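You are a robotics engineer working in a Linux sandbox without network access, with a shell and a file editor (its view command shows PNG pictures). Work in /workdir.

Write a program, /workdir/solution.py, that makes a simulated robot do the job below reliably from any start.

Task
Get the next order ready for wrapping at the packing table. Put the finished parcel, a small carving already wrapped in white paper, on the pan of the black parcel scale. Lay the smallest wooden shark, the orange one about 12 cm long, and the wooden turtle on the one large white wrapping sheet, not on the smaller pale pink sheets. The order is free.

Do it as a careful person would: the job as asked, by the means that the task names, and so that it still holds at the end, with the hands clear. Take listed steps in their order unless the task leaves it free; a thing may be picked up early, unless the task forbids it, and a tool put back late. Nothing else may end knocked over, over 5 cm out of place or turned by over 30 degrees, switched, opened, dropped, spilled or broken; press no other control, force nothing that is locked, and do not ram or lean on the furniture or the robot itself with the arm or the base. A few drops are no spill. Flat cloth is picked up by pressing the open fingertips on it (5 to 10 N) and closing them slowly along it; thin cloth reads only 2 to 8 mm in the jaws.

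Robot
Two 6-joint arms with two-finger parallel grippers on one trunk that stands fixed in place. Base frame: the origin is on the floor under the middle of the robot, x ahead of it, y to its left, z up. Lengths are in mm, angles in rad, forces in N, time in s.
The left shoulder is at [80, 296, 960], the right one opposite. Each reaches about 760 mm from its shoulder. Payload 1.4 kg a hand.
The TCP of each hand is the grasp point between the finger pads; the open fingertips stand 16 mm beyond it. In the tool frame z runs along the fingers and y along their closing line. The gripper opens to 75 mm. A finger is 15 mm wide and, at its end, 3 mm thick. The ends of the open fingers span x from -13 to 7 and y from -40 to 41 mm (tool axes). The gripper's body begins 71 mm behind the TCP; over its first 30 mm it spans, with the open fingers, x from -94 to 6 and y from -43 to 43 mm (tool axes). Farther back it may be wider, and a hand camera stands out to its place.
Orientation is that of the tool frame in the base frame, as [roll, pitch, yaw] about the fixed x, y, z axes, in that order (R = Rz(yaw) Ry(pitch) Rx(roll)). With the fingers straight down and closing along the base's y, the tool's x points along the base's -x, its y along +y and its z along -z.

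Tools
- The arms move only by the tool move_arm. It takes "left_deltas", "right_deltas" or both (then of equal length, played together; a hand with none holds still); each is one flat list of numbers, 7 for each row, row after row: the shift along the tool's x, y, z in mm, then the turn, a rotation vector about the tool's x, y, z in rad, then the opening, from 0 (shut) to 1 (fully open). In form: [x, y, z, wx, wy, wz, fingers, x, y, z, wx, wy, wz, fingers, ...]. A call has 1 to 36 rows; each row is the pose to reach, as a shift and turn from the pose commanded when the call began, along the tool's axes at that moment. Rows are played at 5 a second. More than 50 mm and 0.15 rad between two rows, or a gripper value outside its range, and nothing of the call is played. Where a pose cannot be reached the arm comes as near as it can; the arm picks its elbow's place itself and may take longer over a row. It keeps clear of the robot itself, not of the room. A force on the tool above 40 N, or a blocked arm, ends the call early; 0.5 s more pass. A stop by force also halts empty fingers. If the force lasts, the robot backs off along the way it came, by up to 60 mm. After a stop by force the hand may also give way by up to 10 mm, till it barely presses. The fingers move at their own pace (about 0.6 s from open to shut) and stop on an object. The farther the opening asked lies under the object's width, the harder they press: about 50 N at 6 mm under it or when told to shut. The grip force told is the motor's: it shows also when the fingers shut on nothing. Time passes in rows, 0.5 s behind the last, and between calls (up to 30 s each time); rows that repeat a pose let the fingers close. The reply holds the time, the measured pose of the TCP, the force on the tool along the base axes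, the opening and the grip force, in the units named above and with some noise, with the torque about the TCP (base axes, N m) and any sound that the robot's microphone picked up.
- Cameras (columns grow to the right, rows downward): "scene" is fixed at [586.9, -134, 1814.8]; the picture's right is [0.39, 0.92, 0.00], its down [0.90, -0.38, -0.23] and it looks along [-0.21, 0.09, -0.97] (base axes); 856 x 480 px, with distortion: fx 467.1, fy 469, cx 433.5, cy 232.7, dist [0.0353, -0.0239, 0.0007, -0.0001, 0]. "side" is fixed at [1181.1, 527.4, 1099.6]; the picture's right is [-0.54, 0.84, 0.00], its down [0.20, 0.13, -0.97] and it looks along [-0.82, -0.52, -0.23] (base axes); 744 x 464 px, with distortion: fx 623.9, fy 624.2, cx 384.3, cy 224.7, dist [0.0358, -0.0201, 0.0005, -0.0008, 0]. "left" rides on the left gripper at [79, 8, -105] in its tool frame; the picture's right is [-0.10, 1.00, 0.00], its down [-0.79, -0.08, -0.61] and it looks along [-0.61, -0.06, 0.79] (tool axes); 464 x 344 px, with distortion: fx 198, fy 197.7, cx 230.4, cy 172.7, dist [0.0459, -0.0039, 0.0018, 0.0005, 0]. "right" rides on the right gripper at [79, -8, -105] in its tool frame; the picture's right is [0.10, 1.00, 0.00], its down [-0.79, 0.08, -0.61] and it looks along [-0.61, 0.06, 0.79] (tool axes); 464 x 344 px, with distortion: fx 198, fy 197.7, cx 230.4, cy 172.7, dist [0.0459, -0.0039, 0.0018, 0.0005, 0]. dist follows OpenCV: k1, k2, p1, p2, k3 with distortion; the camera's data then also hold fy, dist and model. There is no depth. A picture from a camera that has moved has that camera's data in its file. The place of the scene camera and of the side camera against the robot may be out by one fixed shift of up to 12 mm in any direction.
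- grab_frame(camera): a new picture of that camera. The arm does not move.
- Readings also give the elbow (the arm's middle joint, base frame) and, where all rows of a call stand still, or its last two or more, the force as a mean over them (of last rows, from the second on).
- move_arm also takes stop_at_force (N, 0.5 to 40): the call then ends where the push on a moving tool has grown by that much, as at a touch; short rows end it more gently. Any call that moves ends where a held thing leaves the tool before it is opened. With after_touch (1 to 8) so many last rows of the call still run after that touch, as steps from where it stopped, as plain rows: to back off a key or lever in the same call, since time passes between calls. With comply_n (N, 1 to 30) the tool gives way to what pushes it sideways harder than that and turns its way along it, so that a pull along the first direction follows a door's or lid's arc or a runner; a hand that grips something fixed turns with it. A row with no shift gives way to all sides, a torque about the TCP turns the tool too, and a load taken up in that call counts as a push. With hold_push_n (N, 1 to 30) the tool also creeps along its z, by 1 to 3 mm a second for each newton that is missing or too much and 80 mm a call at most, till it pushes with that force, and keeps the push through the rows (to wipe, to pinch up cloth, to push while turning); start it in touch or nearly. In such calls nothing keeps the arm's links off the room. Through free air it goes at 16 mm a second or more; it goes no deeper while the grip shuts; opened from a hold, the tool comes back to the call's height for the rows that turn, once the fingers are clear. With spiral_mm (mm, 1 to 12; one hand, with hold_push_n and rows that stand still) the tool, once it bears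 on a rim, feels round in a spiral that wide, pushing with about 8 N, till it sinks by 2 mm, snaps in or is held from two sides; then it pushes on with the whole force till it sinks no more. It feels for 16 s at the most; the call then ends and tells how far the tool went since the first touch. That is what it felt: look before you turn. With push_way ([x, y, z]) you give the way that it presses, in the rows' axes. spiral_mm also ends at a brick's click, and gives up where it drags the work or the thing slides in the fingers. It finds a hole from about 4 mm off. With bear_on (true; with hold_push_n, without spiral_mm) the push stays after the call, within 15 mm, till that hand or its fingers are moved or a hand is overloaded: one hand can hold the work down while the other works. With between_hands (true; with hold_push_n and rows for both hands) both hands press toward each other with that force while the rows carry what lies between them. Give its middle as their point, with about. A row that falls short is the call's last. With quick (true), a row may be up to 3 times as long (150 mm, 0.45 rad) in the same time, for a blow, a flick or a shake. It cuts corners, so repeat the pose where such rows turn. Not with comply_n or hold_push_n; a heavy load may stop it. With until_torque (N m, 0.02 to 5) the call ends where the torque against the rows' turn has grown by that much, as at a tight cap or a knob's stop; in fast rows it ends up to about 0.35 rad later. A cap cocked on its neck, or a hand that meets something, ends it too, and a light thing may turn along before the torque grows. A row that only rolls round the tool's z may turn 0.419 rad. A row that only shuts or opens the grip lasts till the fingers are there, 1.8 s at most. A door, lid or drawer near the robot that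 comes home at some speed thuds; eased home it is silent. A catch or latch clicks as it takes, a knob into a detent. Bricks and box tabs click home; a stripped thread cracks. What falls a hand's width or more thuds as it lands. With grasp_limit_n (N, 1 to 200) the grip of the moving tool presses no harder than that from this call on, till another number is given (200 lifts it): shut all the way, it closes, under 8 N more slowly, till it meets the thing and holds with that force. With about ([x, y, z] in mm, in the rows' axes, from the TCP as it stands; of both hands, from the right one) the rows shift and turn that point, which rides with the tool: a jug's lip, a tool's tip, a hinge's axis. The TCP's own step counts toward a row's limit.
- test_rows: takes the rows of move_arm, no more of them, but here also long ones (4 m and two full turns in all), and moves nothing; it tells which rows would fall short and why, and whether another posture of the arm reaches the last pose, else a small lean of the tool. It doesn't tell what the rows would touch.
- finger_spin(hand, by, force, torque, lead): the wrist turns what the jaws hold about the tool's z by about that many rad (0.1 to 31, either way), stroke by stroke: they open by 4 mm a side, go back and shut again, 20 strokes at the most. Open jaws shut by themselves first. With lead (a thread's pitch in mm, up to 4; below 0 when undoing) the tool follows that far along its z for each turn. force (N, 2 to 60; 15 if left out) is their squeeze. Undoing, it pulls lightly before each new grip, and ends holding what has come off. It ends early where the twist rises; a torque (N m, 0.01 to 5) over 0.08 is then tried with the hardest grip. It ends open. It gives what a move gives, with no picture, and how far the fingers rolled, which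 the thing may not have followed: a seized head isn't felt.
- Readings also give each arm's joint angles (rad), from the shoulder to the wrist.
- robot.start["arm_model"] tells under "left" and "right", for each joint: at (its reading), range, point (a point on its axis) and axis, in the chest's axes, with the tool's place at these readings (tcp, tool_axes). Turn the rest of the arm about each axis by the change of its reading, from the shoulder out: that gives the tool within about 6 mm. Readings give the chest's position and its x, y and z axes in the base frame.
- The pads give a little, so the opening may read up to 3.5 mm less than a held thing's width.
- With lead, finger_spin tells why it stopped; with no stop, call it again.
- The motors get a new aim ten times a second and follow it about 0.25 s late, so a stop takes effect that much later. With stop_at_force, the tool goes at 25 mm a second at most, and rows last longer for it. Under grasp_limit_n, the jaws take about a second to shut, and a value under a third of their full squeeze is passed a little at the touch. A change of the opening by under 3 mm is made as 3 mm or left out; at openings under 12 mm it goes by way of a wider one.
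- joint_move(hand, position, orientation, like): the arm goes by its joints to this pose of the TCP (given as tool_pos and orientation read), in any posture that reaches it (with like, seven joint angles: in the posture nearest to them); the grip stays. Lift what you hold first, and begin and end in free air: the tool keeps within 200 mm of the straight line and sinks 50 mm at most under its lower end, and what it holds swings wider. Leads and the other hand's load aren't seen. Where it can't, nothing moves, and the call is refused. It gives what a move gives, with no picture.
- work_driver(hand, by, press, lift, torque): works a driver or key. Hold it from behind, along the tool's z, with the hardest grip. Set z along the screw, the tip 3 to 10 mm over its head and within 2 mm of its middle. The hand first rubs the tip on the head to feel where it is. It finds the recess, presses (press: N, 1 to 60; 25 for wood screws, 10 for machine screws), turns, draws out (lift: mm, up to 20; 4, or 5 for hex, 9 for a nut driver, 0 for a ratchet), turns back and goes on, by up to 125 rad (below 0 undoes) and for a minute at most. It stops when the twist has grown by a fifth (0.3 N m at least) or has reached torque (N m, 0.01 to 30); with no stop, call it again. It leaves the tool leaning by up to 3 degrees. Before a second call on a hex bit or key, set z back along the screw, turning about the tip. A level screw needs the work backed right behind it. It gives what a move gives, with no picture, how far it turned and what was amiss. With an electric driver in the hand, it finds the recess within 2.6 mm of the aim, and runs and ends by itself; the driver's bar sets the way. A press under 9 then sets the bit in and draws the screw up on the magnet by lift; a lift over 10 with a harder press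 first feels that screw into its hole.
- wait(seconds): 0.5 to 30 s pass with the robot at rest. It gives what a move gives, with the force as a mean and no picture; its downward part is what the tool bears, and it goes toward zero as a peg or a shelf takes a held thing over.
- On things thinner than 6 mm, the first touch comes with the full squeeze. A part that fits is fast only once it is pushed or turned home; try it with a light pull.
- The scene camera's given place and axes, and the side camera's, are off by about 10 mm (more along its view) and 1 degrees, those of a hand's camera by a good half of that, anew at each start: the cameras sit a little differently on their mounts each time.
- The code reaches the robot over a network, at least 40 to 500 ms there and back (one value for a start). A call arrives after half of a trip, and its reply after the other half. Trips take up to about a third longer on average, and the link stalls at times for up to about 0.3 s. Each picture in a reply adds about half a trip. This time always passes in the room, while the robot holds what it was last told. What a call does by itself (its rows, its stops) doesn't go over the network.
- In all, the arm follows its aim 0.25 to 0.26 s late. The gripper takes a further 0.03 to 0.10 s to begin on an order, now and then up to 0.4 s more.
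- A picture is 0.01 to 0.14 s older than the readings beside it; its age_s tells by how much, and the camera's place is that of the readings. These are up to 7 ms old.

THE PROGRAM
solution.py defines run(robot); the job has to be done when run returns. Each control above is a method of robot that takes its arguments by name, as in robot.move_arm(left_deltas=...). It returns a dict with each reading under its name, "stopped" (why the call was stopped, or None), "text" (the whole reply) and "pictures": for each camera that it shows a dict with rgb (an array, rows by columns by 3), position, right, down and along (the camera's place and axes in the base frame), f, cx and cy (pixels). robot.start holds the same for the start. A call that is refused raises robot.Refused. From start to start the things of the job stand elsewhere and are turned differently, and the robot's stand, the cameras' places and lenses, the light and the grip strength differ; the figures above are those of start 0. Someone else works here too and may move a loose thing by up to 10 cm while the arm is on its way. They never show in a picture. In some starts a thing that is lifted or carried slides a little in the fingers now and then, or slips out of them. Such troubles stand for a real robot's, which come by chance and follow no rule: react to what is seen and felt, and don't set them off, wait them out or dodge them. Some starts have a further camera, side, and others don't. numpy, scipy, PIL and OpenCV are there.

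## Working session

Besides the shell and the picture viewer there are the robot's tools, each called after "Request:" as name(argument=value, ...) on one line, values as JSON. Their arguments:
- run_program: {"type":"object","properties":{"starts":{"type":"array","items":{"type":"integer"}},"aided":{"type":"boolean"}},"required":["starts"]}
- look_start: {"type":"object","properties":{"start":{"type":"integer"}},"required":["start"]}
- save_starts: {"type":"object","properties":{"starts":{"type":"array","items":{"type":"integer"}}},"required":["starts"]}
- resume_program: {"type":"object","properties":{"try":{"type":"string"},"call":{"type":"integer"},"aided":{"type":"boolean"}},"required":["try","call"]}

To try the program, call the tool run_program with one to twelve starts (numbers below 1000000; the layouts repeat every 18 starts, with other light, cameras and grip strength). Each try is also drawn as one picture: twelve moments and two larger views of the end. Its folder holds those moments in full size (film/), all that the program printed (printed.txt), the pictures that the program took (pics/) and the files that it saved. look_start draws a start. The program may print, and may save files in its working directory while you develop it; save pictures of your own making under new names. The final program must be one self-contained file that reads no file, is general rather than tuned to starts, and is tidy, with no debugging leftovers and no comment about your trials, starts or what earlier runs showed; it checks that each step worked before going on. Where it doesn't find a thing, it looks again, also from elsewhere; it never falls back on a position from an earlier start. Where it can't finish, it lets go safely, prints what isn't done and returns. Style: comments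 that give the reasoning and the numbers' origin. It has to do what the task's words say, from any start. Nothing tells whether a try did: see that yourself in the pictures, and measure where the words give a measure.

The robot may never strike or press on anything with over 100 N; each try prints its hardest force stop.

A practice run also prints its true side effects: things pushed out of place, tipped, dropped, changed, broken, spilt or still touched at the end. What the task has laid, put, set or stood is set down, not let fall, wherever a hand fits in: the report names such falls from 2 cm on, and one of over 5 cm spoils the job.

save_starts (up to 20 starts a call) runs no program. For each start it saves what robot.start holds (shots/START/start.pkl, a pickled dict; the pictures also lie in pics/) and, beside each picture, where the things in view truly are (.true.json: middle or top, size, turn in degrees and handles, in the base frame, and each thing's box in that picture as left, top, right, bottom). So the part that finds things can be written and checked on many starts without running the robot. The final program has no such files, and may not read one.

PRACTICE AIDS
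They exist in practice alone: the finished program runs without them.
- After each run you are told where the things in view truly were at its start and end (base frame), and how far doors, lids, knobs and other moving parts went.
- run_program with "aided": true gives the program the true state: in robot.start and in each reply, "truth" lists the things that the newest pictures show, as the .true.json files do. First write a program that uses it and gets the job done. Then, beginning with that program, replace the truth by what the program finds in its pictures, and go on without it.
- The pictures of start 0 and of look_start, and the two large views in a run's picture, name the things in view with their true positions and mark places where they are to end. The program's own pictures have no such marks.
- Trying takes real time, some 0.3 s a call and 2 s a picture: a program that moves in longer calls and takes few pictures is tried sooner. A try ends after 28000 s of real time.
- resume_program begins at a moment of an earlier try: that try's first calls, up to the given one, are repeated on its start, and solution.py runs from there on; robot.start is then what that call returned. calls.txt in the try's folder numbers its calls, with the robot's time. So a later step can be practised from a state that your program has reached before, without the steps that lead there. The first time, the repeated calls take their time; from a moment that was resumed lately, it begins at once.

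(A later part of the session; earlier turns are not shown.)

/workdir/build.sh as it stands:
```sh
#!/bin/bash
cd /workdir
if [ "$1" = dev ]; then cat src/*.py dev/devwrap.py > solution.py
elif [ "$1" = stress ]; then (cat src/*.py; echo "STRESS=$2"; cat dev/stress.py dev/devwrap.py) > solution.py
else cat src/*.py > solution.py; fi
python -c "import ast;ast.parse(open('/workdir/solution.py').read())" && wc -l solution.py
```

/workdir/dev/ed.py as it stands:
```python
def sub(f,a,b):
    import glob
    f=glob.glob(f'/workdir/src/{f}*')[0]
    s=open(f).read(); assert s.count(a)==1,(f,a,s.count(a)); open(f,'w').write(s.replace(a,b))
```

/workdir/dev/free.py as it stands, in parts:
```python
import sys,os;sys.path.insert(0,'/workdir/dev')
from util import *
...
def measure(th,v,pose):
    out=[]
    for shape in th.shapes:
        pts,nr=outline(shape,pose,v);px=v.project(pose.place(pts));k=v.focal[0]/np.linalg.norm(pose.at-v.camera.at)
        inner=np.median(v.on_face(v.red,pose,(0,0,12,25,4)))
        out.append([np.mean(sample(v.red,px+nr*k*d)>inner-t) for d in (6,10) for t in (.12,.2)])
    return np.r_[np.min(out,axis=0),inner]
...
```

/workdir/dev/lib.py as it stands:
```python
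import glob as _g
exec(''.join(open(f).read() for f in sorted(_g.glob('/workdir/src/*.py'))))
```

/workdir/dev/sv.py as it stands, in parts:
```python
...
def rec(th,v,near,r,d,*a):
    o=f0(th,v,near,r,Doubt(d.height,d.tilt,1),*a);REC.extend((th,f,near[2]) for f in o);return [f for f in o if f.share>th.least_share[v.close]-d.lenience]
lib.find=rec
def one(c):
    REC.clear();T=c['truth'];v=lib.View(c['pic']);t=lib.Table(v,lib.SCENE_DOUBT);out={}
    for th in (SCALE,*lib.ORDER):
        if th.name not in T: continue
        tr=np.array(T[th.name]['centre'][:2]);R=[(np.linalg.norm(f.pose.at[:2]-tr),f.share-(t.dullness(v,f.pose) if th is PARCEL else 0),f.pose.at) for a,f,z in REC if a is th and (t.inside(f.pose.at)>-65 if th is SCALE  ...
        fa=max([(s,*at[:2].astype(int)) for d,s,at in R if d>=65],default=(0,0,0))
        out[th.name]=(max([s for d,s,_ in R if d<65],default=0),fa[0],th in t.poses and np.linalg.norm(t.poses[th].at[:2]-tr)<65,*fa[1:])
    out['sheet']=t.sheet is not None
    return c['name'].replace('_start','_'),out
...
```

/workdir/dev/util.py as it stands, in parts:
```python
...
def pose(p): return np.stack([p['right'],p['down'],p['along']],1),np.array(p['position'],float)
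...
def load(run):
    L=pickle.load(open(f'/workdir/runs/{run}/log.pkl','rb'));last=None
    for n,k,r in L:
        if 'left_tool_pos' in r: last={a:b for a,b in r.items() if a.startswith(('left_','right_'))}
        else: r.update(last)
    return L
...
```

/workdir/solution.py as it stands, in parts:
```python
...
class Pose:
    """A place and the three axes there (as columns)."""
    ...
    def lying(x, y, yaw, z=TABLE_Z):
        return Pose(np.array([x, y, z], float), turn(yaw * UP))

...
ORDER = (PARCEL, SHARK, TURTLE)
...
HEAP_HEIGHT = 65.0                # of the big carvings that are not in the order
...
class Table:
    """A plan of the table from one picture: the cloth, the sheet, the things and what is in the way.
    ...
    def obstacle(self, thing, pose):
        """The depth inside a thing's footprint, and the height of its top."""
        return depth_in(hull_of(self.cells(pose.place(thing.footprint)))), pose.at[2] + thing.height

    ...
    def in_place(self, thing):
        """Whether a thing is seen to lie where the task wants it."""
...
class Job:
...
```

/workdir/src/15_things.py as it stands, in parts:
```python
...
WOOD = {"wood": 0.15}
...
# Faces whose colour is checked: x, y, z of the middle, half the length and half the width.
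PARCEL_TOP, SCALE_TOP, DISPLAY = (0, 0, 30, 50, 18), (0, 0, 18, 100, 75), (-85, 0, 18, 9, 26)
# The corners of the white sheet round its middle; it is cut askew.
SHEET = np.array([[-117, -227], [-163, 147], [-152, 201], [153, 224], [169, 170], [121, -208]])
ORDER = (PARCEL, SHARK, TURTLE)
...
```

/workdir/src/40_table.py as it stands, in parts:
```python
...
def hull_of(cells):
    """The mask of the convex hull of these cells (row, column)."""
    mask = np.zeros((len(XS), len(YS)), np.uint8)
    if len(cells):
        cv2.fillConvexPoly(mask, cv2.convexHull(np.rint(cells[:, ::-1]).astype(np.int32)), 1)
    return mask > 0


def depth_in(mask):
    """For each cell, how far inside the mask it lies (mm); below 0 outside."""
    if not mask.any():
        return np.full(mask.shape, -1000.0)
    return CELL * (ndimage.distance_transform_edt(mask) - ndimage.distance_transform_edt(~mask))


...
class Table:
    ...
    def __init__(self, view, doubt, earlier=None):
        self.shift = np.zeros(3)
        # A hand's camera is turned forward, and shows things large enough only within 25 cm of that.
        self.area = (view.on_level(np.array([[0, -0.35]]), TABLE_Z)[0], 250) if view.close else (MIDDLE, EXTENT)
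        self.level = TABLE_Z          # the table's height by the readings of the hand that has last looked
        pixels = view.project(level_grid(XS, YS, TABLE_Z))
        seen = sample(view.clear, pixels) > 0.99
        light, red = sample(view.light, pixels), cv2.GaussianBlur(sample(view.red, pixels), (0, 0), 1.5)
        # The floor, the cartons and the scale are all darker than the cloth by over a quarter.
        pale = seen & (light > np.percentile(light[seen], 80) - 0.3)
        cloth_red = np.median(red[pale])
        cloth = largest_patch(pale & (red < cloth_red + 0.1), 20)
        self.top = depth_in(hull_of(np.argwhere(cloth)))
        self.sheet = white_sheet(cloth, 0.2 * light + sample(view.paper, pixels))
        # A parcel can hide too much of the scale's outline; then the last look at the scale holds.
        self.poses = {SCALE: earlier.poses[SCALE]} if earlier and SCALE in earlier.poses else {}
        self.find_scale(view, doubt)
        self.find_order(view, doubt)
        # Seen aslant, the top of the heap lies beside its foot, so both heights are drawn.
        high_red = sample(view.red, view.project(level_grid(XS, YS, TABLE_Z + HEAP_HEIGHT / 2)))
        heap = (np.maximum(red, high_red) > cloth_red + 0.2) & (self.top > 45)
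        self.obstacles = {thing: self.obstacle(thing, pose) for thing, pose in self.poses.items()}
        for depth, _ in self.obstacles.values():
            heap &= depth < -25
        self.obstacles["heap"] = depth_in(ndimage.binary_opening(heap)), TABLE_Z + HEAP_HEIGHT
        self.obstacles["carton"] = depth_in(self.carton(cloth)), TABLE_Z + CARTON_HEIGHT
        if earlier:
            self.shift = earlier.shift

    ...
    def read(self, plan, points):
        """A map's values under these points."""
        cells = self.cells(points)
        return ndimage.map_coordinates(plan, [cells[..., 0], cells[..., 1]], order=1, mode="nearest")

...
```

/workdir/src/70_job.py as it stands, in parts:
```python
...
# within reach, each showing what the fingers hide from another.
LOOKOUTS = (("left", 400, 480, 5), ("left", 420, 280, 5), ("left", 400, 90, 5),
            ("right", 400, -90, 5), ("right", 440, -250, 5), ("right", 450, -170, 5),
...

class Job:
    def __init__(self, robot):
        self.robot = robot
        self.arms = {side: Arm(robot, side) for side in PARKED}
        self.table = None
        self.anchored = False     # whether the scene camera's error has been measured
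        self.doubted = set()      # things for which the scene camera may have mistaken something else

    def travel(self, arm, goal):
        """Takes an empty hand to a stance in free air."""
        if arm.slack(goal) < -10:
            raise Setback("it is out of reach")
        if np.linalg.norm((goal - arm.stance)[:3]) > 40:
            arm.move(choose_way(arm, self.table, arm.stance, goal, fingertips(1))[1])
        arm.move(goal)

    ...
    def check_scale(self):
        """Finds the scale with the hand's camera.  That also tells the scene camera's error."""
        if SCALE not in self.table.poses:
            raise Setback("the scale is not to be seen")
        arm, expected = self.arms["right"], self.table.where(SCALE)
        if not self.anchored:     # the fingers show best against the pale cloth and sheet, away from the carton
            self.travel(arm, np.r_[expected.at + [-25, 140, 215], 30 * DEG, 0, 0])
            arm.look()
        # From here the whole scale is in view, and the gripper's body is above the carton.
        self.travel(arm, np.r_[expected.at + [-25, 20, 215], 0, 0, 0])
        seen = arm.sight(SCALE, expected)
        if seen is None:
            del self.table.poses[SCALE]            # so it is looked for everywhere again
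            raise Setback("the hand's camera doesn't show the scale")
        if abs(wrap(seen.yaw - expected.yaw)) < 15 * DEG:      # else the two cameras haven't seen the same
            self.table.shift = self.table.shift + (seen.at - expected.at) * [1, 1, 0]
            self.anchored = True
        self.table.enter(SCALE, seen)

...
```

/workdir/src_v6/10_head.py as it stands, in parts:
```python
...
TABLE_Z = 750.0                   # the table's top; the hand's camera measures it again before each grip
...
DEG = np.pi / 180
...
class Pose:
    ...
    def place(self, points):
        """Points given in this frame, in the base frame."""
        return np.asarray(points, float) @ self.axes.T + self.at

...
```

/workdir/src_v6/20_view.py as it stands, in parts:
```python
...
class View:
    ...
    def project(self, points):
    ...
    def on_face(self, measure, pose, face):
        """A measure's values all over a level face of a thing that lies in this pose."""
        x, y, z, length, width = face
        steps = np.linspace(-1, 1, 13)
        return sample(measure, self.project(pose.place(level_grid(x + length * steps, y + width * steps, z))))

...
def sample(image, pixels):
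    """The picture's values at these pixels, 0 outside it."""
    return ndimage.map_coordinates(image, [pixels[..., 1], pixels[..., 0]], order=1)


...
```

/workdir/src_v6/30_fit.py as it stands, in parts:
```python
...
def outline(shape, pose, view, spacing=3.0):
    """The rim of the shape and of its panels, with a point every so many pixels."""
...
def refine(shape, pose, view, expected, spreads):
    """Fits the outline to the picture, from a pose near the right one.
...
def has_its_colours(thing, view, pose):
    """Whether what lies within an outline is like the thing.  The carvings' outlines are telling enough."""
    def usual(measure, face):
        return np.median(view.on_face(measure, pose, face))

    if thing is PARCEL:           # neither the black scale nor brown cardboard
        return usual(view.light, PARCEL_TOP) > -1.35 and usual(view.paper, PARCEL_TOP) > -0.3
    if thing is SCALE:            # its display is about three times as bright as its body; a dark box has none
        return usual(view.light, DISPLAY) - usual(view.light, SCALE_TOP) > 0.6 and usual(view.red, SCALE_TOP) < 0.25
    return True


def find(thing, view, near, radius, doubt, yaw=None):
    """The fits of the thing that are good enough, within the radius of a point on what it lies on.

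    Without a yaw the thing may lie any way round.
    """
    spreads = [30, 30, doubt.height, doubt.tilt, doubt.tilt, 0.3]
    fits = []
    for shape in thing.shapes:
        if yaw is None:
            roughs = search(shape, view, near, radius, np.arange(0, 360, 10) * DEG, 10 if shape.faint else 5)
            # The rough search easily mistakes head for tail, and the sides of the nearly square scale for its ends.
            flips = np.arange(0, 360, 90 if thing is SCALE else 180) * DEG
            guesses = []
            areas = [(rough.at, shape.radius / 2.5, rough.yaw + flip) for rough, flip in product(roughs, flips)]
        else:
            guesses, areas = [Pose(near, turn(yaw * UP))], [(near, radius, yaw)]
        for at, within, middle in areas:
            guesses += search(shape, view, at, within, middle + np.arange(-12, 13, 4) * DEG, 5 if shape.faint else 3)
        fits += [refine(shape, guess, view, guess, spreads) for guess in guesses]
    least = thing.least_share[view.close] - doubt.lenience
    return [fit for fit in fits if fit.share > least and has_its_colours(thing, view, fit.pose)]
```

```bash
cd /workdir; export OMP_NUM_THREADS=1 OPENBLAS_NUM_THREADS=1; python -W ignore dev/cov.py "[('left',320,440,10),('left',440,400,10),('left',360,120,10),('right',340,-260,10),('right',440,-190,20),('right',560,-270,30),('left',520,160,20),('left',520,440,20)]"; cat > /tmp/e.py <<'E'
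import sys;sys.path.insert(0,'/workdir/dev')
from ed import sub
old=open('/workdir/src/70_job.py').read()
a=old.index('LOOKOUTS = ((');b=old.index('\n\n\nclass Job')
sub('70',old[a:b],'''LOOKOUTS = (("left", 320, 440, 10), ("left", 440, 400, 10), ("left", 360, 120, 10),
            ("right", 340, -260, 10), ("right", 440, -190, 20), ("right", 560, -270, 30),
            ("left", 520, 160, 20), ("left", 520, 440, 20))''')
sub('70','''            self.travel(arm, np.r_[expected.at + [-25, 140, 215], 30 * DEG, 0, 0])
''','''            self.travel(arm, np.array([370, -140, TABLE_Z + 215, 30 * DEG, 0, 0]))
''')
sub('40','''        self.top = depth_in(hull_of(np.argwhere(cloth)))
''','''        self.top = depth_in(hull_of(np.argwhere(cloth)))
        if view.close:            # the hand's shade can cut the cloth in two
            self.top = np.maximum(self.top, earlier.top)
''')
sub('30','''    """Whether what lies within an outline is like the thing.  The carvings' outlines are telling enough."""''','''    """Whether what lies within an outline is like the thing.  A carving's outline tells that already."""''')
sub('30','''def find(thing''','''def lies_free(shape, view, pose):
    """Whether the wood ends at a carving's outline.  The small shark's also fits within a bigger one in the heap."""
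    points, normals = outline(shape, pose, view)
    beyond = 6 * view.focal[0] / np.linalg.norm(pose.at - view.camera.at)        # 6 mm in pixels
    back = np.percentile(view.on_face(view.red, pose, BACK), 75)                 # a gleam makes some of it paler
    # Wood is redder than the cloth by over 0.3.  Shade and the other carving may account for a quarter.
    return np.mean(sample(view.red, view.project(pose.place(points)) + beyond * normals) > back - 0.2) < 0.25


def find(thing''')
sub('30','''        fits += [refine(shape, guess, view, guess, spreads) for guess in guesses]
''','''        refined = [refine(shape, guess, view, guess, spreads) for guess in guesses]
        fits += [fit for fit in refined if yaw is not None or shape.cues != WOOD or lies_free(shape, view, fit.pose)]
''')
sub('15','''PARCEL_TOP, SCALE_TOP, DISPLAY = (0, 0, 30, 50, 18), (0, 0, 18, 100, 75), (-85, 0, 18, 9, 26)
''','''PARCEL_TOP, SCALE_TOP, DISPLAY = (0, 0, 30, 50, 18), (0, 0, 18, 100, 75), (-85, 0, 18, 9, 26)
BACK = (0, 0, 12, 25, 4)                     # of either carving
''')
E
python /tmp/e.py; awk 'length>120' src/*.py; sed -i 's/inner=np.median(v.on_face(v.red,pose,(0,0,12,25,4)))/inner=np.percentile(v.on_face(v.red,pose,(0,0,12,25,4)),75)/' dev/free.py; python dev/free.py; cat > /tmp/t.py <<'E'
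import sys;sys.path.insert(0,'/workdir/dev')
from util import *
res=pickle.load(open('/workdir/dev/free.pkl','rb'))
for name in ('shark','turtle'):
  for cam in ('scene','left'):
    R=[x for x in res if x[2]==name and x[3]==cam and 'take' not in x[4]]
    heap=lambda x:x[7][0][0]>550 and x[7][0][1]>260 and (x[5]>0 or 'survey' in x[4] or '_s' in x[4]) and x[6]<.85 and not(name=='turtle' and x[6]>.7)
    for lab,Q in (('true',[x for x in R if not heap(x)]),('heap',[x for x in R if heap(x)])):
        if Q: print(name,cam,lab,len(Q),np.sort([x[9][1] for x in Q])[[0,1,2,-3,-2,-1] if len(Q)>3 else 0])
E
python /tmp/t.py
```

```text
left 320 440 10 slack 79 [391.21 436.38 750.  ]
left 440 400 10 slack 58 [511.21 396.38 750.  ]
left 360 120 10 slack 69 [431.21 116.38 750.  ]
right 340 -260 10 slack 83 [ 410.6  -256.81  750.  ]
right 440 -190 20 slack 96 [ 560.08 -186.17  750.  ]
right 560 -270 30 slack 51 [ 743.68 -265.02  750.  ]
left 520 160 20 slack 25 [640.77 155.74 750.  ]
left 520 440 20 slack 25 [640.77 435.74 750.  ]
     4         3         2         1         0         1         2         3         4         5         6       
 300  ...........................+++++++++..........            ++++######+++++++++++++++++++++++................
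 320 ......+++++++++++++++++++++++########+++...................++##############################++++++++++++++++.
 340 ++++++++###############################++++++++++++++++++++################################################+
 360 ############################################################################################################
 380 ############################################################################################################
 400 ############################################################################################################
 420 ############################################################################################################
 440 ############################################################################################+++++#+#########
 460 #####+###################++#################################################################################
 480 +++++++++###################################################################################################
 500 ############################################################################################################
 520 ############################################################################################################
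 540 #########################################################################################################++#
 560 #########################################################################################################+++
 580 ############################################################################################################
 600 ############################################################################################################
 620 #########+##################################################################################################
 640 ############################################################################################################
 660 ############################################################################################################
 680 ############################################################################################################
 700 ################################################################################################+###########
 720 #######################################+++++++###################+++++++###################++++++++++#######
 740 #######################################...++++++###############++++.++++#################+#+.++.+..+++######
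 760 #######################################.......++#############+++.....++##################++..........++#####
 780 #######################################.......+++############++...........++#############++...........++####
 800 #######################################  .....++#############++..... .....++#############++.....  . ...+++##
60 1560
shark scene true 348 [0.   0.   0.   0.85 0.87 0.94]
shark scene heap 264 [0.2  0.2  0.2  0.86 0.86 0.86]
shark left true 146 [0.   0.   0.   0.04 0.04 0.05]
shark left heap 35 [0.33 0.33 0.34 0.78 0.82 0.86]
turtle scene true 315 [0.   0.   0.   0.04 0.04 0.05]
turtle scene heap 1 0.7804878048780488
turtle left true 165 [0.   0.   0.   0.04 0.05 0.06]
```

```bash
cd /workdir; export OMP_NUM_THREADS=1 OPENBLAS_NUM_THREADS=1; cat > /tmp/e.py <<'E'
import sys;sys.path.insert(0,'/workdir/dev')
from ed import sub
sub('40','''        heap = (np.maximum(red, high_red) > cloth_red + 0.2) & (self.top > 45)
        self.obstacles = {thing: self.obstacle(thing, pose) for thing, pose in self.poses.items()}
        for depth, _ in self.obstacles.values():
            heap &= depth < -25
        self.obstacles["heap"] = depth_in(ndimage.binary_opening(heap)), TABLE_Z + HEAP_HEIGHT
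''','''        self.wood = (np.maximum(red, high_red) > cloth_red + 0.2) & (self.top > 45)
        self.obstacles = {thing: self.obstacle(thing, pose) for thing, pose in self.poses.items()}
        self.draw_heap(self.poses, 25)
''')
sub('40','''    def carton(self, cloth):''','''    def draw_heap(self, things, margin):
        """All wood counts as the heap, but for what lies within the margin of these things."""
        for thing in things:
            self.wood &= self.obstacles[thing][0] < -margin
        self.obstacles["heap"] = depth_in(ndimage.binary_opening(self.wood)), TABLE_Z + HEAP_HEIGHT

    def carton(self, cloth):''')
sub('70','''                    sought.remove(thing)
''','''                    table.draw_heap([thing], 50)       # the two cameras differ by up to that much
                    sought.remove(thing)
''')
E
python /tmp/e.py; cat > dev/stress2.py <<'E'


# ---- development: the scene camera misses one thing and is mistaken about another
_f0=Table.find_order;_s0=Job.survey;_N=[0]
_FALSE={'parcel':(560,-100),'shark':(400,480),'turtle':(780,560)}
def _f(s,view,doubt):
    _f0(s,view,doubt)
    if not view.close:
        a,b=ORDER[_N[0]%3],ORDER[(_N[0]+1)%3]
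        s.poses.pop(a,None)
        if not s.in_place(b): s.poses[b]=Pose.lying(*_FALSE[b.name],0.3)
Table.find_order=_f
def _s(s):
    if s.table is None:
        _N[0]=int(s.robot.start['pictures']['scene']['rgb'].sum())%3
        print('missed',ORDER[_N[0]].name,'false',ORDER[(_N[0]+1)%3].name)
    _s0(s)
Job.survey=_s
E
cat src/*.py dev/stress2.py dev/devwrap.py > solution.py; python -c "import ast;ast.parse(open('/workdir/solution.py').read())"; awk 'length>120' src/*.py
```

```text
(no output)
```

Request:
run_program(starts=[5,8,9,15,16])

```text
start 5: the program ran to its end; ended at 479 s after 225 calls; force stops 0; side effects: none; picture: runs/028_start5/film.png
truly, at the start (base frame, mm): carving wrapped in paper middle [662.0, -203.0, 766.0], turned -32.0 degrees; parcel scale pan top [447.0, -250.0, 767.0], turned -90.0 degrees; wooden orange shark carving middle [412.0, 379.0, 768.0], turned -110.0 degrees; white wrapping sheet middle [565.0, 99.0, 750.0], its own corners [[414.0, 298.0, 750.0], [448.0, -124.0, 750.0], [685.0, -107.0, 750.0], [717.0, 320.0, 751.0]], 100% lying open; wooden turtle carving middle [410.0, 525.0, 762.0], turned -90.0 degrees; parcel scale tare button middle [343.0, -305.0, 764.0], slid to -0.0 (shut 0.0, open 2.0); parcel scale middle [430.0, -250.0, 757.0], turned -90.0 degrees; large sealed carton middle [655.0, -551.0, 885.0], turned -85.0 degrees; wooden humpback whale carving middle [666.0, 379.0, 769.0], turned 19.0 degrees; wooden pale shark carving middle [652.0, 402.0, 781.0], turned 18.0 degrees; wooden dark shark carving middle [675.0, 437.0, 764.0], turned 7.0 degrees
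truly, at the end (base frame, mm): carving wrapped in paper middle [447.0, -251.0, 782.0], turned 0.0 degrees; parcel scale pan top [447.0, -250.0, 767.0], turned -90.0 degrees; wooden orange shark carving middle [513.0, 17.0, 768.0], turned 135.0 degrees; white wrapping sheet middle [565.0, 99.0, 750.0], its own corners [[414.0, 297.0, 750.0], [448.0, -125.0, 750.0], [685.0, -107.0, 750.0], [717.0, 320.0, 751.0]], 100% lying open; wooden turtle carving middle [513.0, 152.0, 762.0], turned 57.0 degrees; parcel scale tare button middle [343.0, -305.0, 764.0], slid to -0.0 (shut 0.0, open 2.0); parcel scale middle [430.0, -250.0, 757.0], turned -90.0 degrees; large sealed carton middle [655.0, -551.0, 885.0], turned -85.0 degrees
truly, parts that move: parcel scale tare button slides from 0 (shut) to 2 (open) mm: -0 at the start, -0 to -0 on the way, -0 at the end; tall table carton front long flap turns from 0 (shut) to 110 (open) degrees: -0 at the start, -0 to -0 on the way, -0 at the end; tall table carton second short flap turns from 0 (shut) to 110 (open) degrees: -0 at the start, -0 to -0 on the way, -0 at the end; tall table carton first short flap turns from 0 (shut) to 110 (open) degrees: -0 at the start, -0 to -0 on the way, -0 at the end; flat table carton front long flap turns from 0 (shut) to 110 (open) degrees: -0 at the start, -0 to -0 on the way, -0 at the end; tall table carton back long flap turns from 0 (shut) to 110 (open) degrees: -0 at the start, -0 to -0 on the way, -0 at the end; flat table carton second short flap turns from 0 (shut) to 110 (open) degrees: -0 at the start, -0 to -0 on the way, -0 at the end
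missed parcel false shark
Done: the parcel is on the scale, the shark and the turtle are on the white sheet.

start 8: the program ran to its end; ended at 422 s after 222 calls; force stops 0; side effects: none; picture: runs/028_start8/film.png
truly, at the start (base frame, mm): carving wrapped in paper middle [705.0, -290.0, 766.0], turned -29.0 degrees; parcel scale pan top [447.0, -300.0, 767.0], turned -90.0 degrees; wooden orange shark carving middle [438.0, 333.0, 768.0], turned 62.0 degrees; white wrapping sheet middle [565.0, 49.0, 750.0], its own corners [[414.0, 248.0, 750.0], [448.0, -174.0, 750.0], [685.0, -157.0, 750.0], [717.0, 270.0, 751.0]], 100% lying open; wooden turtle carving middle [446.0, 502.0, 762.0], turned 80.0 degrees; parcel scale tare button middle [343.0, -355.0, 764.0], slid to -0.0 (shut 0.0, open 2.0); parcel scale middle [430.0, -300.0, 757.0], turned -90.0 degrees; wooden pale shark carving middle [652.0, 352.0, 781.0], turned 18.0 degrees; wooden humpback whale carving middle [666.0, 329.0, 769.0], turned 19.0 degrees; wooden dark shark carving middle [675.0, 387.0, 764.0], turned 7.0 degrees; large sealed carton middle [656.0, -597.0, 885.0], turned -86.0 degrees
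truly, at the end (base frame, mm): carving wrapped in paper middle [450.0, -301.0, 783.0], turned 0.0 degrees; parcel scale pan top [447.0, -300.0, 767.0], turned -90.0 degrees; wooden orange shark carving middle [517.0, 50.0, 768.0], turned -57.0 degrees; white wrapping sheet middle [563.0, 52.0, 750.0], its own corners [[413.0, 252.0, 750.0], [445.0, -171.0, 750.0], [682.0, -155.0, 750.0], [716.0, 272.0, 751.0]], 100% lying open; wooden turtle carving middle [530.0, 175.0, 762.0], turned 1.0 degrees; parcel scale tare button middle [343.0, -355.0, 764.0], slid to -0.0 (shut 0.0, open 2.0); parcel scale middle [430.0, -300.0, 757.0], turned -90.0 degrees
truly, parts that move: parcel scale tare button slides from 0 (shut) to 2 (open) mm: -0 at the start, -0 to -0 on the way, -0 at the end; tall table carton front long flap turns from 0 (shut) to 110 (open) degrees: -0 at the start, -0 to -0 on the way, -0 at the end; tall table carton second short flap turns from 0 (shut) to 110 (open) degrees: -0 at the start, -0 to -0 on the way, -0 at the end; tall table carton first short flap turns from 0 (shut) to 110 (open) degrees: -0 at the start, -0 to -0 on the way, -0 at the end; tall table carton back long flap turns from 0 (shut) to 110 (open) degrees: -0 at the start, -0 to -0 on the way, -0 at the end; flat table carton front long flap turns from 0 (shut) to 110 (open) degrees: -0 at the start, -0 to -0 on the way, -0 at the end; flat table carton second short flap turns from 0 (shut) to 110 (open) degrees: -0 at the start, -0 to -0 on the way, -0 at the end
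missed shark false turtle
turtle: no grip can be reached
turtle: it is no longer where it was
turtle: no grip can be reached
Done: the parcel is on the scale, the shark and the turtle are on the white sheet.

start 9: the program ran to its end; ended at 324 s after 188 calls; force stops 0; side effects: none; picture: runs/028_start9/film.png
truly, at the start (base frame, mm): carving wrapped in paper middle [622.0, -343.0, 766.0], turned -42.0 degrees; parcel scale pan top [447.0, -300.0, 767.0], turned -90.0 degrees; wooden orange shark carving middle [451.0, 410.0, 768.0], turned 132.0 degrees; white wrapping sheet middle [565.0, 49.0, 750.0], its own corners [[414.0, 248.0, 750.0], [448.0, -174.0, 750.0], [685.0, -157.0, 750.0], [717.0, 270.0, 751.0]], 100% lying open; wooden turtle carving middle [589.0, 513.0, 762.0], turned 166.0 degrees; parcel scale tare button middle [343.0, -355.0, 764.0], slid to -0.0 (shut 0.0, open 2.0); parcel scale middle [430.0, -300.0, 757.0], turned -90.0 degrees; large sealed carton middle [656.0, -597.0, 885.0], turned -86.0 degrees
truly, at the end (base frame, mm): carving wrapped in paper middle [449.0, -297.0, 783.0], turned 0.0 degrees; parcel scale pan top [447.0, -300.0, 767.0], turned -90.0 degrees; wooden orange shark carving middle [501.0, 60.0, 768.0], turned 79.0 degrees; white wrapping sheet middle [563.0, 41.0, 750.0], its own corners [[418.0, 244.0, 750.0], [440.0, -178.0, 750.0], [677.0, -168.0, 750.0], [721.0, 258.0, 751.0]], 100% lying open; wooden turtle carving middle [562.0, 171.0, 762.0], turned 123.0 degrees; parcel scale tare button middle [343.0, -355.0, 764.0], slid to -0.0 (shut 0.0, open 2.0); parcel scale middle [430.0, -300.0, 757.0], turned -90.0 degrees
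truly, parts that move: parcel scale tare button slides from 0 (shut) to 2 (open) mm: -0 at the start, -0 to -0 on the way, -0 at the end; tall table carton front long flap turns from 0 (shut) to 110 (open) degrees: -0 at the start, -0 to -0 on the way, -0 at the end; tall table carton second short flap turns from 0 (shut) to 110 (open) degrees: -0 at the start, -0 to -0 on the way, -0 at the end; tall table carton first short flap turns from 0 (shut) to 110 (open) degrees: -0 at the start, -0 to -0 on the way, -0 at the end; tall table carton back long flap turns from 0 (shut) to 110 (open) degrees: -0 at the start, -0 to -0 on the way, -0 at the end; flat table carton second short flap turns from 0 (shut) to 110 (open) degrees: -0 at the start, -0 to -0 on the way, -0 at the end; flat table carton front long flap turns from 0 (shut) to 110 (open) degrees: -0 at the start, -0 to -0 on the way, -0 at the end
missed shark false turtle
turtle: no grip can be reached
Done: the parcel is on the scale, the shark and the turtle are on the white sheet.

start 15: the program ran to its end; ended at 384 s after 209 calls; force stops 0; side effects: none; picture: runs/028_start15/film.png
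truly, at the start (base frame, mm): carving wrapped in paper middle [568.0, -299.0, 766.0], turned -92.0 degrees; parcel scale pan top [397.0, -300.0, 767.0], turned -90.0 degrees; wooden orange shark carving middle [362.0, 366.0, 768.0], turned 175.0 degrees; white wrapping sheet middle [515.0, 49.0, 750.0], its own corners [[364.0, 248.0, 750.0], [398.0, -174.0, 750.0], [635.0, -157.0, 750.0], [667.0, 270.0, 751.0]], 100% lying open; wooden turtle carving middle [384.0, 499.0, 762.0], turned 62.0 degrees; parcel scale tare button middle [293.0, -355.0, 764.0], slid to -0.0 (shut 0.0, open 2.0); parcel scale middle [380.0, -300.0, 757.0], turned -90.0 degrees; large sealed carton middle [606.0, -597.0, 885.0], turned -86.0 degrees; wooden pale shark carving middle [602.0, 352.0, 781.0], turned 18.0 degrees; wooden humpback whale carving middle [616.0, 329.0, 769.0], turned 19.0 degrees
truly, at the end (base frame, mm): carving wrapped in paper middle [397.0, -298.0, 782.0], turned -90.0 degrees; parcel scale pan top [397.0, -300.0, 767.0], turned -90.0 degrees; wooden orange shark carving middle [474.0, -6.0, 768.0], turned -108.0 degrees; white wrapping sheet middle [515.0, 49.0, 750.0], its own corners [[364.0, 247.0, 750.0], [399.0, -175.0, 750.0], [636.0, -157.0, 750.0], [667.0, 270.0, 751.0]], 100% lying open; wooden turtle carving middle [463.0, 136.0, 762.0], turned -64.0 degrees; parcel scale tare button middle [293.0, -355.0, 764.0], slid to -0.0 (shut 0.0, open 2.0); parcel scale middle [380.0, -300.0, 757.0], turned -90.0 degrees; large sealed carton middle [606.0, -597.0, 885.0], turned -86.0 degrees
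truly, parts that move: parcel scale tare button slides from 0 (shut) to 2 (open) mm: -0 at the start, -0 to -0 on the way, -0 at the end; tall table carton front long flap turns from 0 (shut) to 110 (open) degrees: -0 at the start, -0 to -0 on the way, -0 at the end; tall table carton back long flap turns from 0 (shut) to 110 (open) degrees: -0 at the start, -0 to -0 on the way, -0 at the end; flat table carton front long flap turns from 0 (shut) to 110 (open) degrees: -0 at the start, -0 to -0 on the way, -0 at the end; deep floor carton second short flap turns from 0 (shut) to 112 (open) degrees: 112 at the start, 112 to 112 on the way, 112 at the end
missed parcel false shark
Done: the parcel is on the scale, the shark and the turtle are on the white sheet.

start 16: the program ran to its end; ended at 538 s after 257 calls; force stops 0; side effects: none; picture: runs/028_start16/film.png
truly, at the start (base frame, mm): carving wrapped in paper middle [569.0, -237.0, 766.0], turned 136.0 degrees; parcel scale pan top [397.0, -300.0, 767.0], turned -90.0 degrees; wooden orange shark carving middle [368.0, 306.0, 768.0], turned -1.0 degrees; white wrapping sheet middle [515.0, 49.0, 750.0], its own corners [[364.0, 248.0, 750.0], [398.0, -174.0, 750.0], [635.0, -157.0, 750.0], [667.0, 270.0, 751.0]], 100% lying open; wooden turtle carving middle [382.0, 467.0, 762.0], turned -32.0 degrees; parcel scale tare button middle [293.0, -355.0, 764.0], slid to -0.0 (shut 0.0, open 2.0); parcel scale middle [380.0, -300.0, 757.0], turned -90.0 degrees; wooden pale shark carving middle [602.0, 352.0, 781.0], turned 18.0 degrees; wooden humpback whale carving middle [616.0, 329.0, 769.0], turned 19.0 degrees; large sealed carton middle [606.0, -597.0, 885.0], turned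 -86.0 degrees; wooden dark shark carving middle [625.0, 387.0, 764.0], turned 7.0 degrees
truly, at the end (base frame, mm): carving wrapped in paper middle [397.0, -300.0, 782.0], turned 179.0 degrees; parcel scale pan top [397.0, -300.0, 767.0], turned -90.0 degrees; wooden orange shark carving middle [473.0, 2.0, 768.0], turned 79.0 degrees; white wrapping sheet middle [515.0, 49.0, 750.0], its own corners [[364.0, 248.0, 750.0], [398.0, -174.0, 750.0], [635.0, -157.0, 750.0], [667.0, 270.0, 751.0]], 100% lying open; wooden turtle carving middle [460.0, 146.0, 762.0], turned 2.0 degrees; parcel scale tare button middle [293.0, -355.0, 764.0], slid to -0.0 (shut 0.0, open 2.0); parcel scale middle [380.0, -300.0, 757.0], turned -90.0 degrees; large sealed carton middle [606.0, -597.0, 885.0], turned -86.0 degrees
truly, parts that move: parcel scale tare button slides from 0 (shut) to 2 (open) mm: -0 at the start, -0 to -0 on the way, -0 at the end; tall table carton front long flap turns from 0 (shut) to 110 (open) degrees: -0 at the start, -0 to -0 on the way, -0 at the end; tall table carton second short flap turns from 0 (shut) to 110 (open) degrees: -0 at the start, -0 to -0 on the way, -0 at the end; tall table carton first short flap turns from 0 (shut) to 110 (open) degrees: -0 at the start, -0 to -0 on the way, -0 at the end; flat table carton front long flap turns from 0 (shut) to 110 (open) degrees: -0 at the start, -0 to -0 on the way, -0 at the end; flat table carton second short flap turns from 0 (shut) to 110 (open) degrees: -0 at the start, -0 to -0 on the way, -0 at the end; tall table carton back long flap turns from 0 (shut) to 110 (open) degrees: -0 at the start, -0 to -0 on the way, -0 at the end; deep floor carton second short flap turns from 0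 (shut) to 112 (open) degrees: 112 at the start, 112 to 112 on the way, 112 at the end
missed parcel false shark
shark: the hand's camera doesn't show it
turtle: it is no longer where it was
Done: the parcel is on the scale, the shark and the turtle are on the white sheet.
```

```bash
cd /workdir; export OMP_NUM_THREADS=1 OPENBLAS_NUM_THREADS=1; ./build.sh; sed -i 's/f.share-(t.dullness(v,f.pose)/f.share+(t.paleness(v,f.pose)/; s/\[f for f in o if f.share>th.least_share\[v.close\]-d.lenience\]/[f for f in o if f.share>th.least_share[v.close]-d.lenience]/' dev/sv.py; diff dev/final_v2.py solution.py; python -m pyflakes solution.py 2>/dev/null; time python dev/sv.py
```

```text
< truncated: earlier output is in /tmp/bash_jobs.1000/f9a5c35b1514/stdout >
t in fits]
---
>                 fits = [Fit(fit.share + self.paleness(view, fit.pose), fit.pose) for fit in fits]
605,606c624,625
<     def dullness(self, view, pose):
<         """How much it speaks against a parcel there that its top is no brighter than the cloth round it.
---
>     def paleness(self, view, pose):
>         """How much it speaks for a parcel there that its top is brighter than what is round it.
608,609c627,628
<         The outline alone also suits the streaked strip along the table's edge.
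<         Farther in it may lie on the sheet, and a hand that looks casts its shade on it.
---
>         It is about 10 % brighter than the cloth, and as bright as the sheet.  The outline
>         alone also suits corners of sheets and the streaked strip along the table's edge.
611c630
<         if view.close:
---
>         if view.close:            # a hand that looks casts its shade on it
614,615c633,636
<         darker = max(np.percentile(around, 75), -0.35) - np.median(top)      # on the scale there is little cloth near
<         return 1.0 if darker > 0.4 else 0.25 * (darker > -0.05 and self.inside(pose.at) < 95)
---
>         paler = np.median(top) - max(np.percentile(around, 75), -0.35)       # on the scale there is little cloth near
>         inside = self.inside(pose.at)
>         paler = min(paler, PALEST if inside > 20 else 0)       # the cloth's own corner is paler than the floor too
>         return paler + (3 * min(paler - 0.05, 0) if inside < 95 else 0)      # the sheet lies farther in
1031,1033c1052,1056
< # Places from which the hands' cameras together cover the table within reach.
< LOOKOUTS = (("left", 400, 480), ("left", 420, 280), ("left", 400, 90),
<             ("right", 400, -90), ("right", 440, -250), ("right", 450, -170))
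---
> # Hand, x, y and lean in degrees: from these the hands' cameras together cover the table
> # within reach, each showing what the fingers hide from another.
> LOOKOUTS = (("left", 320, 440, 10), ("left", 440, 400, 10), ("left", 360, 120, 10),
>             ("right", 340, -260, 10), ("right", 440, -190, 20), ("right", 560, -270, 30),
>             ("left", 520, 160, 20), ("left", 520, 440, 20))
1041a1065
>         self.doubted = set()      # things for which the scene camera may have mistaken something else
1051c1075
<     def park(self):
---
>     def park(self, but=None):
1054c1078
<             if np.linalg.norm((PARKED[side] - arm.stance)[:3]) > 25:
---
>             if side != but and np.linalg.norm((PARKED[side] - arm.stance)[:3]) > 25:
1062,1064c1086,1088
<         for side, x, y in LOOKOUTS:
<             missing = [thing for thing in (SCALE, *ORDER) if thing not in table.poses]
<             if not missing and table.sheet is not None:
---
>         sought = self.doubted | {SCALE, *ORDER}.difference(table.poses)
>         for side, x, y, lean in LOOKOUTS:
>             if not sought and table.sheet is not None:
1066c1090,1091
<             self.travel(self.arms[side], np.array([x, y, TABLE_Z + 220, 0, 5 * DEG, 0]))
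---
>             self.park(but=side)
>             self.travel(self.arms[side], np.array([x, y, TABLE_Z + 220, 0, lean * DEG, 0]))
1070,1071c1095,1096
<             for thing in missing:
<                 if thing in closer.poses:
---
>             for thing in closer.poses:
>                 if thing in sought:
1072a1098,1099
>                     table.draw_heap([thing], 50)       # the two cameras differ by up to that much
>                     sought.remove(thing)
1083c1110
<             self.travel(arm, np.r_[expected.at + [-25, 140, 215], 30 * DEG, 0, 0])
---
>             self.travel(arm, np.array([370, -140, TABLE_Z + 215, 30 * DEG, 0, 0]))
1208c1235,1240
<         arm, grip = self.aim(thing)
---
>         try:
>             arm, grip = self.aim(thing)
>         except Setback:
>             self.doubted ^= {thing}                # any camera can be mistaken, so the two kinds take turns
>             raise
>         self.doubted.discard(thing)
Still running in the background as job /tmp/bash_jobs.1000/f9a5c35b1514 (pid 10729).
```

```bash
cd /workdir; tail -22 /tmp/bash_jobs.1000/f9a5c35b1514/stdout; cat /tmp/bash_jobs.1000/f9a5c35b1514/stderr
```

```text
>             arm, grip = self.aim(thing)
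>         except Setback:
>             self.doubted ^= {thing}                # any camera can be mistaken, so the two kinds take turns
>             raise
>         self.doubted.discard(thing)
scale found 58 of 58 true low s25:0.55 s57:0.56 s51:0.56 s7:0.60 s56:0.60 
    false high s42:0.52@464,-300 s10:0.48@444,-339 s6:0.47@459,-278 s33:0.44@192,-303 s37:0.41@547,362
scale found 286 of 286 true low 007_7#126:0.50 015_25#51:0.54 015_25#100:0.55 012_25#246:0.55 012_25#290:0.55 
    false high 013_42#4:0.53@464,-300 014_42#4:0.53@463,-300 015_103#156:0.50@471,-217 014_42#136:0.49@459,-302 008_7#43:0.49@362,-306
parcel found 58 of 58 true low s26:0.93 s8:0.94 s28:0.95 s22:0.96 s30:0.96 
    false high s36:0.87@462,246 s26:0.77@759,461 s17:0.71@331,530 s8:0.71@893,304 s25:0.71@368,-346
parcel found 286 of 286 true low 013_30#168:0.74 014_38#135:0.75 012_22#32:0.82 012_22#53:0.82 012_22#79:0.84 
    false high 007_7#78:0.94@363,-297 007_7#44:0.93@363,-297 007_7#112:0.88@362,-297 009_10#134:0.77@583,-395 009_10#5:0.77@583,-393
shark found 53 of 58 true low s38:0.00 s37:0.53 s33:0.56 s50:0.71 s25:0.77 
    false high s41:0.68@647,412 s15:0.61@290,170 s12:0.59@591,389 s36:0.59@637,408 s37:0.58@542,324
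shark found 286 of 286 true low 009_14#137:0.83 009_14#64:0.85 009_14#103:0.85 009_10#89:0.88 009_10#42:0.88 
    false high 009_14#64:0.74@347,313 009_14#103:0.67@345,313 009_12#80:0.59@590,389 010_12#46:0.58@590,389 015_102#95:0.58@902,-124
turtle found 56 of 58 true low s37:0.00 s38:0.00 s0:0.83 s26:0.84 s43:0.84 
    false high s9:0.58@608,339 s43:0.56@571,287 s0:0.54@595,337 s29:0.48@594,335 s35:0.48@605,349
turtle found 286 of 286 true low 013_26#129:0.83 015_26#176:0.84 013_26#41:0.84 015_26#94:0.84 015_26#5:0.85 
    false high 011_28#63:0.58@526,345 012_27#64:0.58@587,334 009_13#100:0.56@608,312 010_5#122:0.56@613,370 009_8#189:0.56@580,305
no sheet ['s2', 's6', 's12', 's15', 's28', 's34', 's38', 's42', 's46', 's52', 's55']

real	16m50.912s
user	33m0.444s
sys	0m8.066s
```

```bash
cd /workdir; ./build.sh; cp solution.py dev/final_v3.py; cp -r src src_v7; grep -nE "open\(|pickle|truth|start[0-9]|TEST|print\(" solution.py
```

```text
1280 solution.py
1252:                    print(f"{arm.side} hand: {setback}")
1273:            print(f"{thing.name if thing else 'looking round'}: {setback}")
1278:        print("Not done:", ", ".join(f"the {thing.name} is not in its place" for thing in waiting))
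1280:        print("Done: the parcel is on the scale, the shark and the turtle are on the white sheet.")
```

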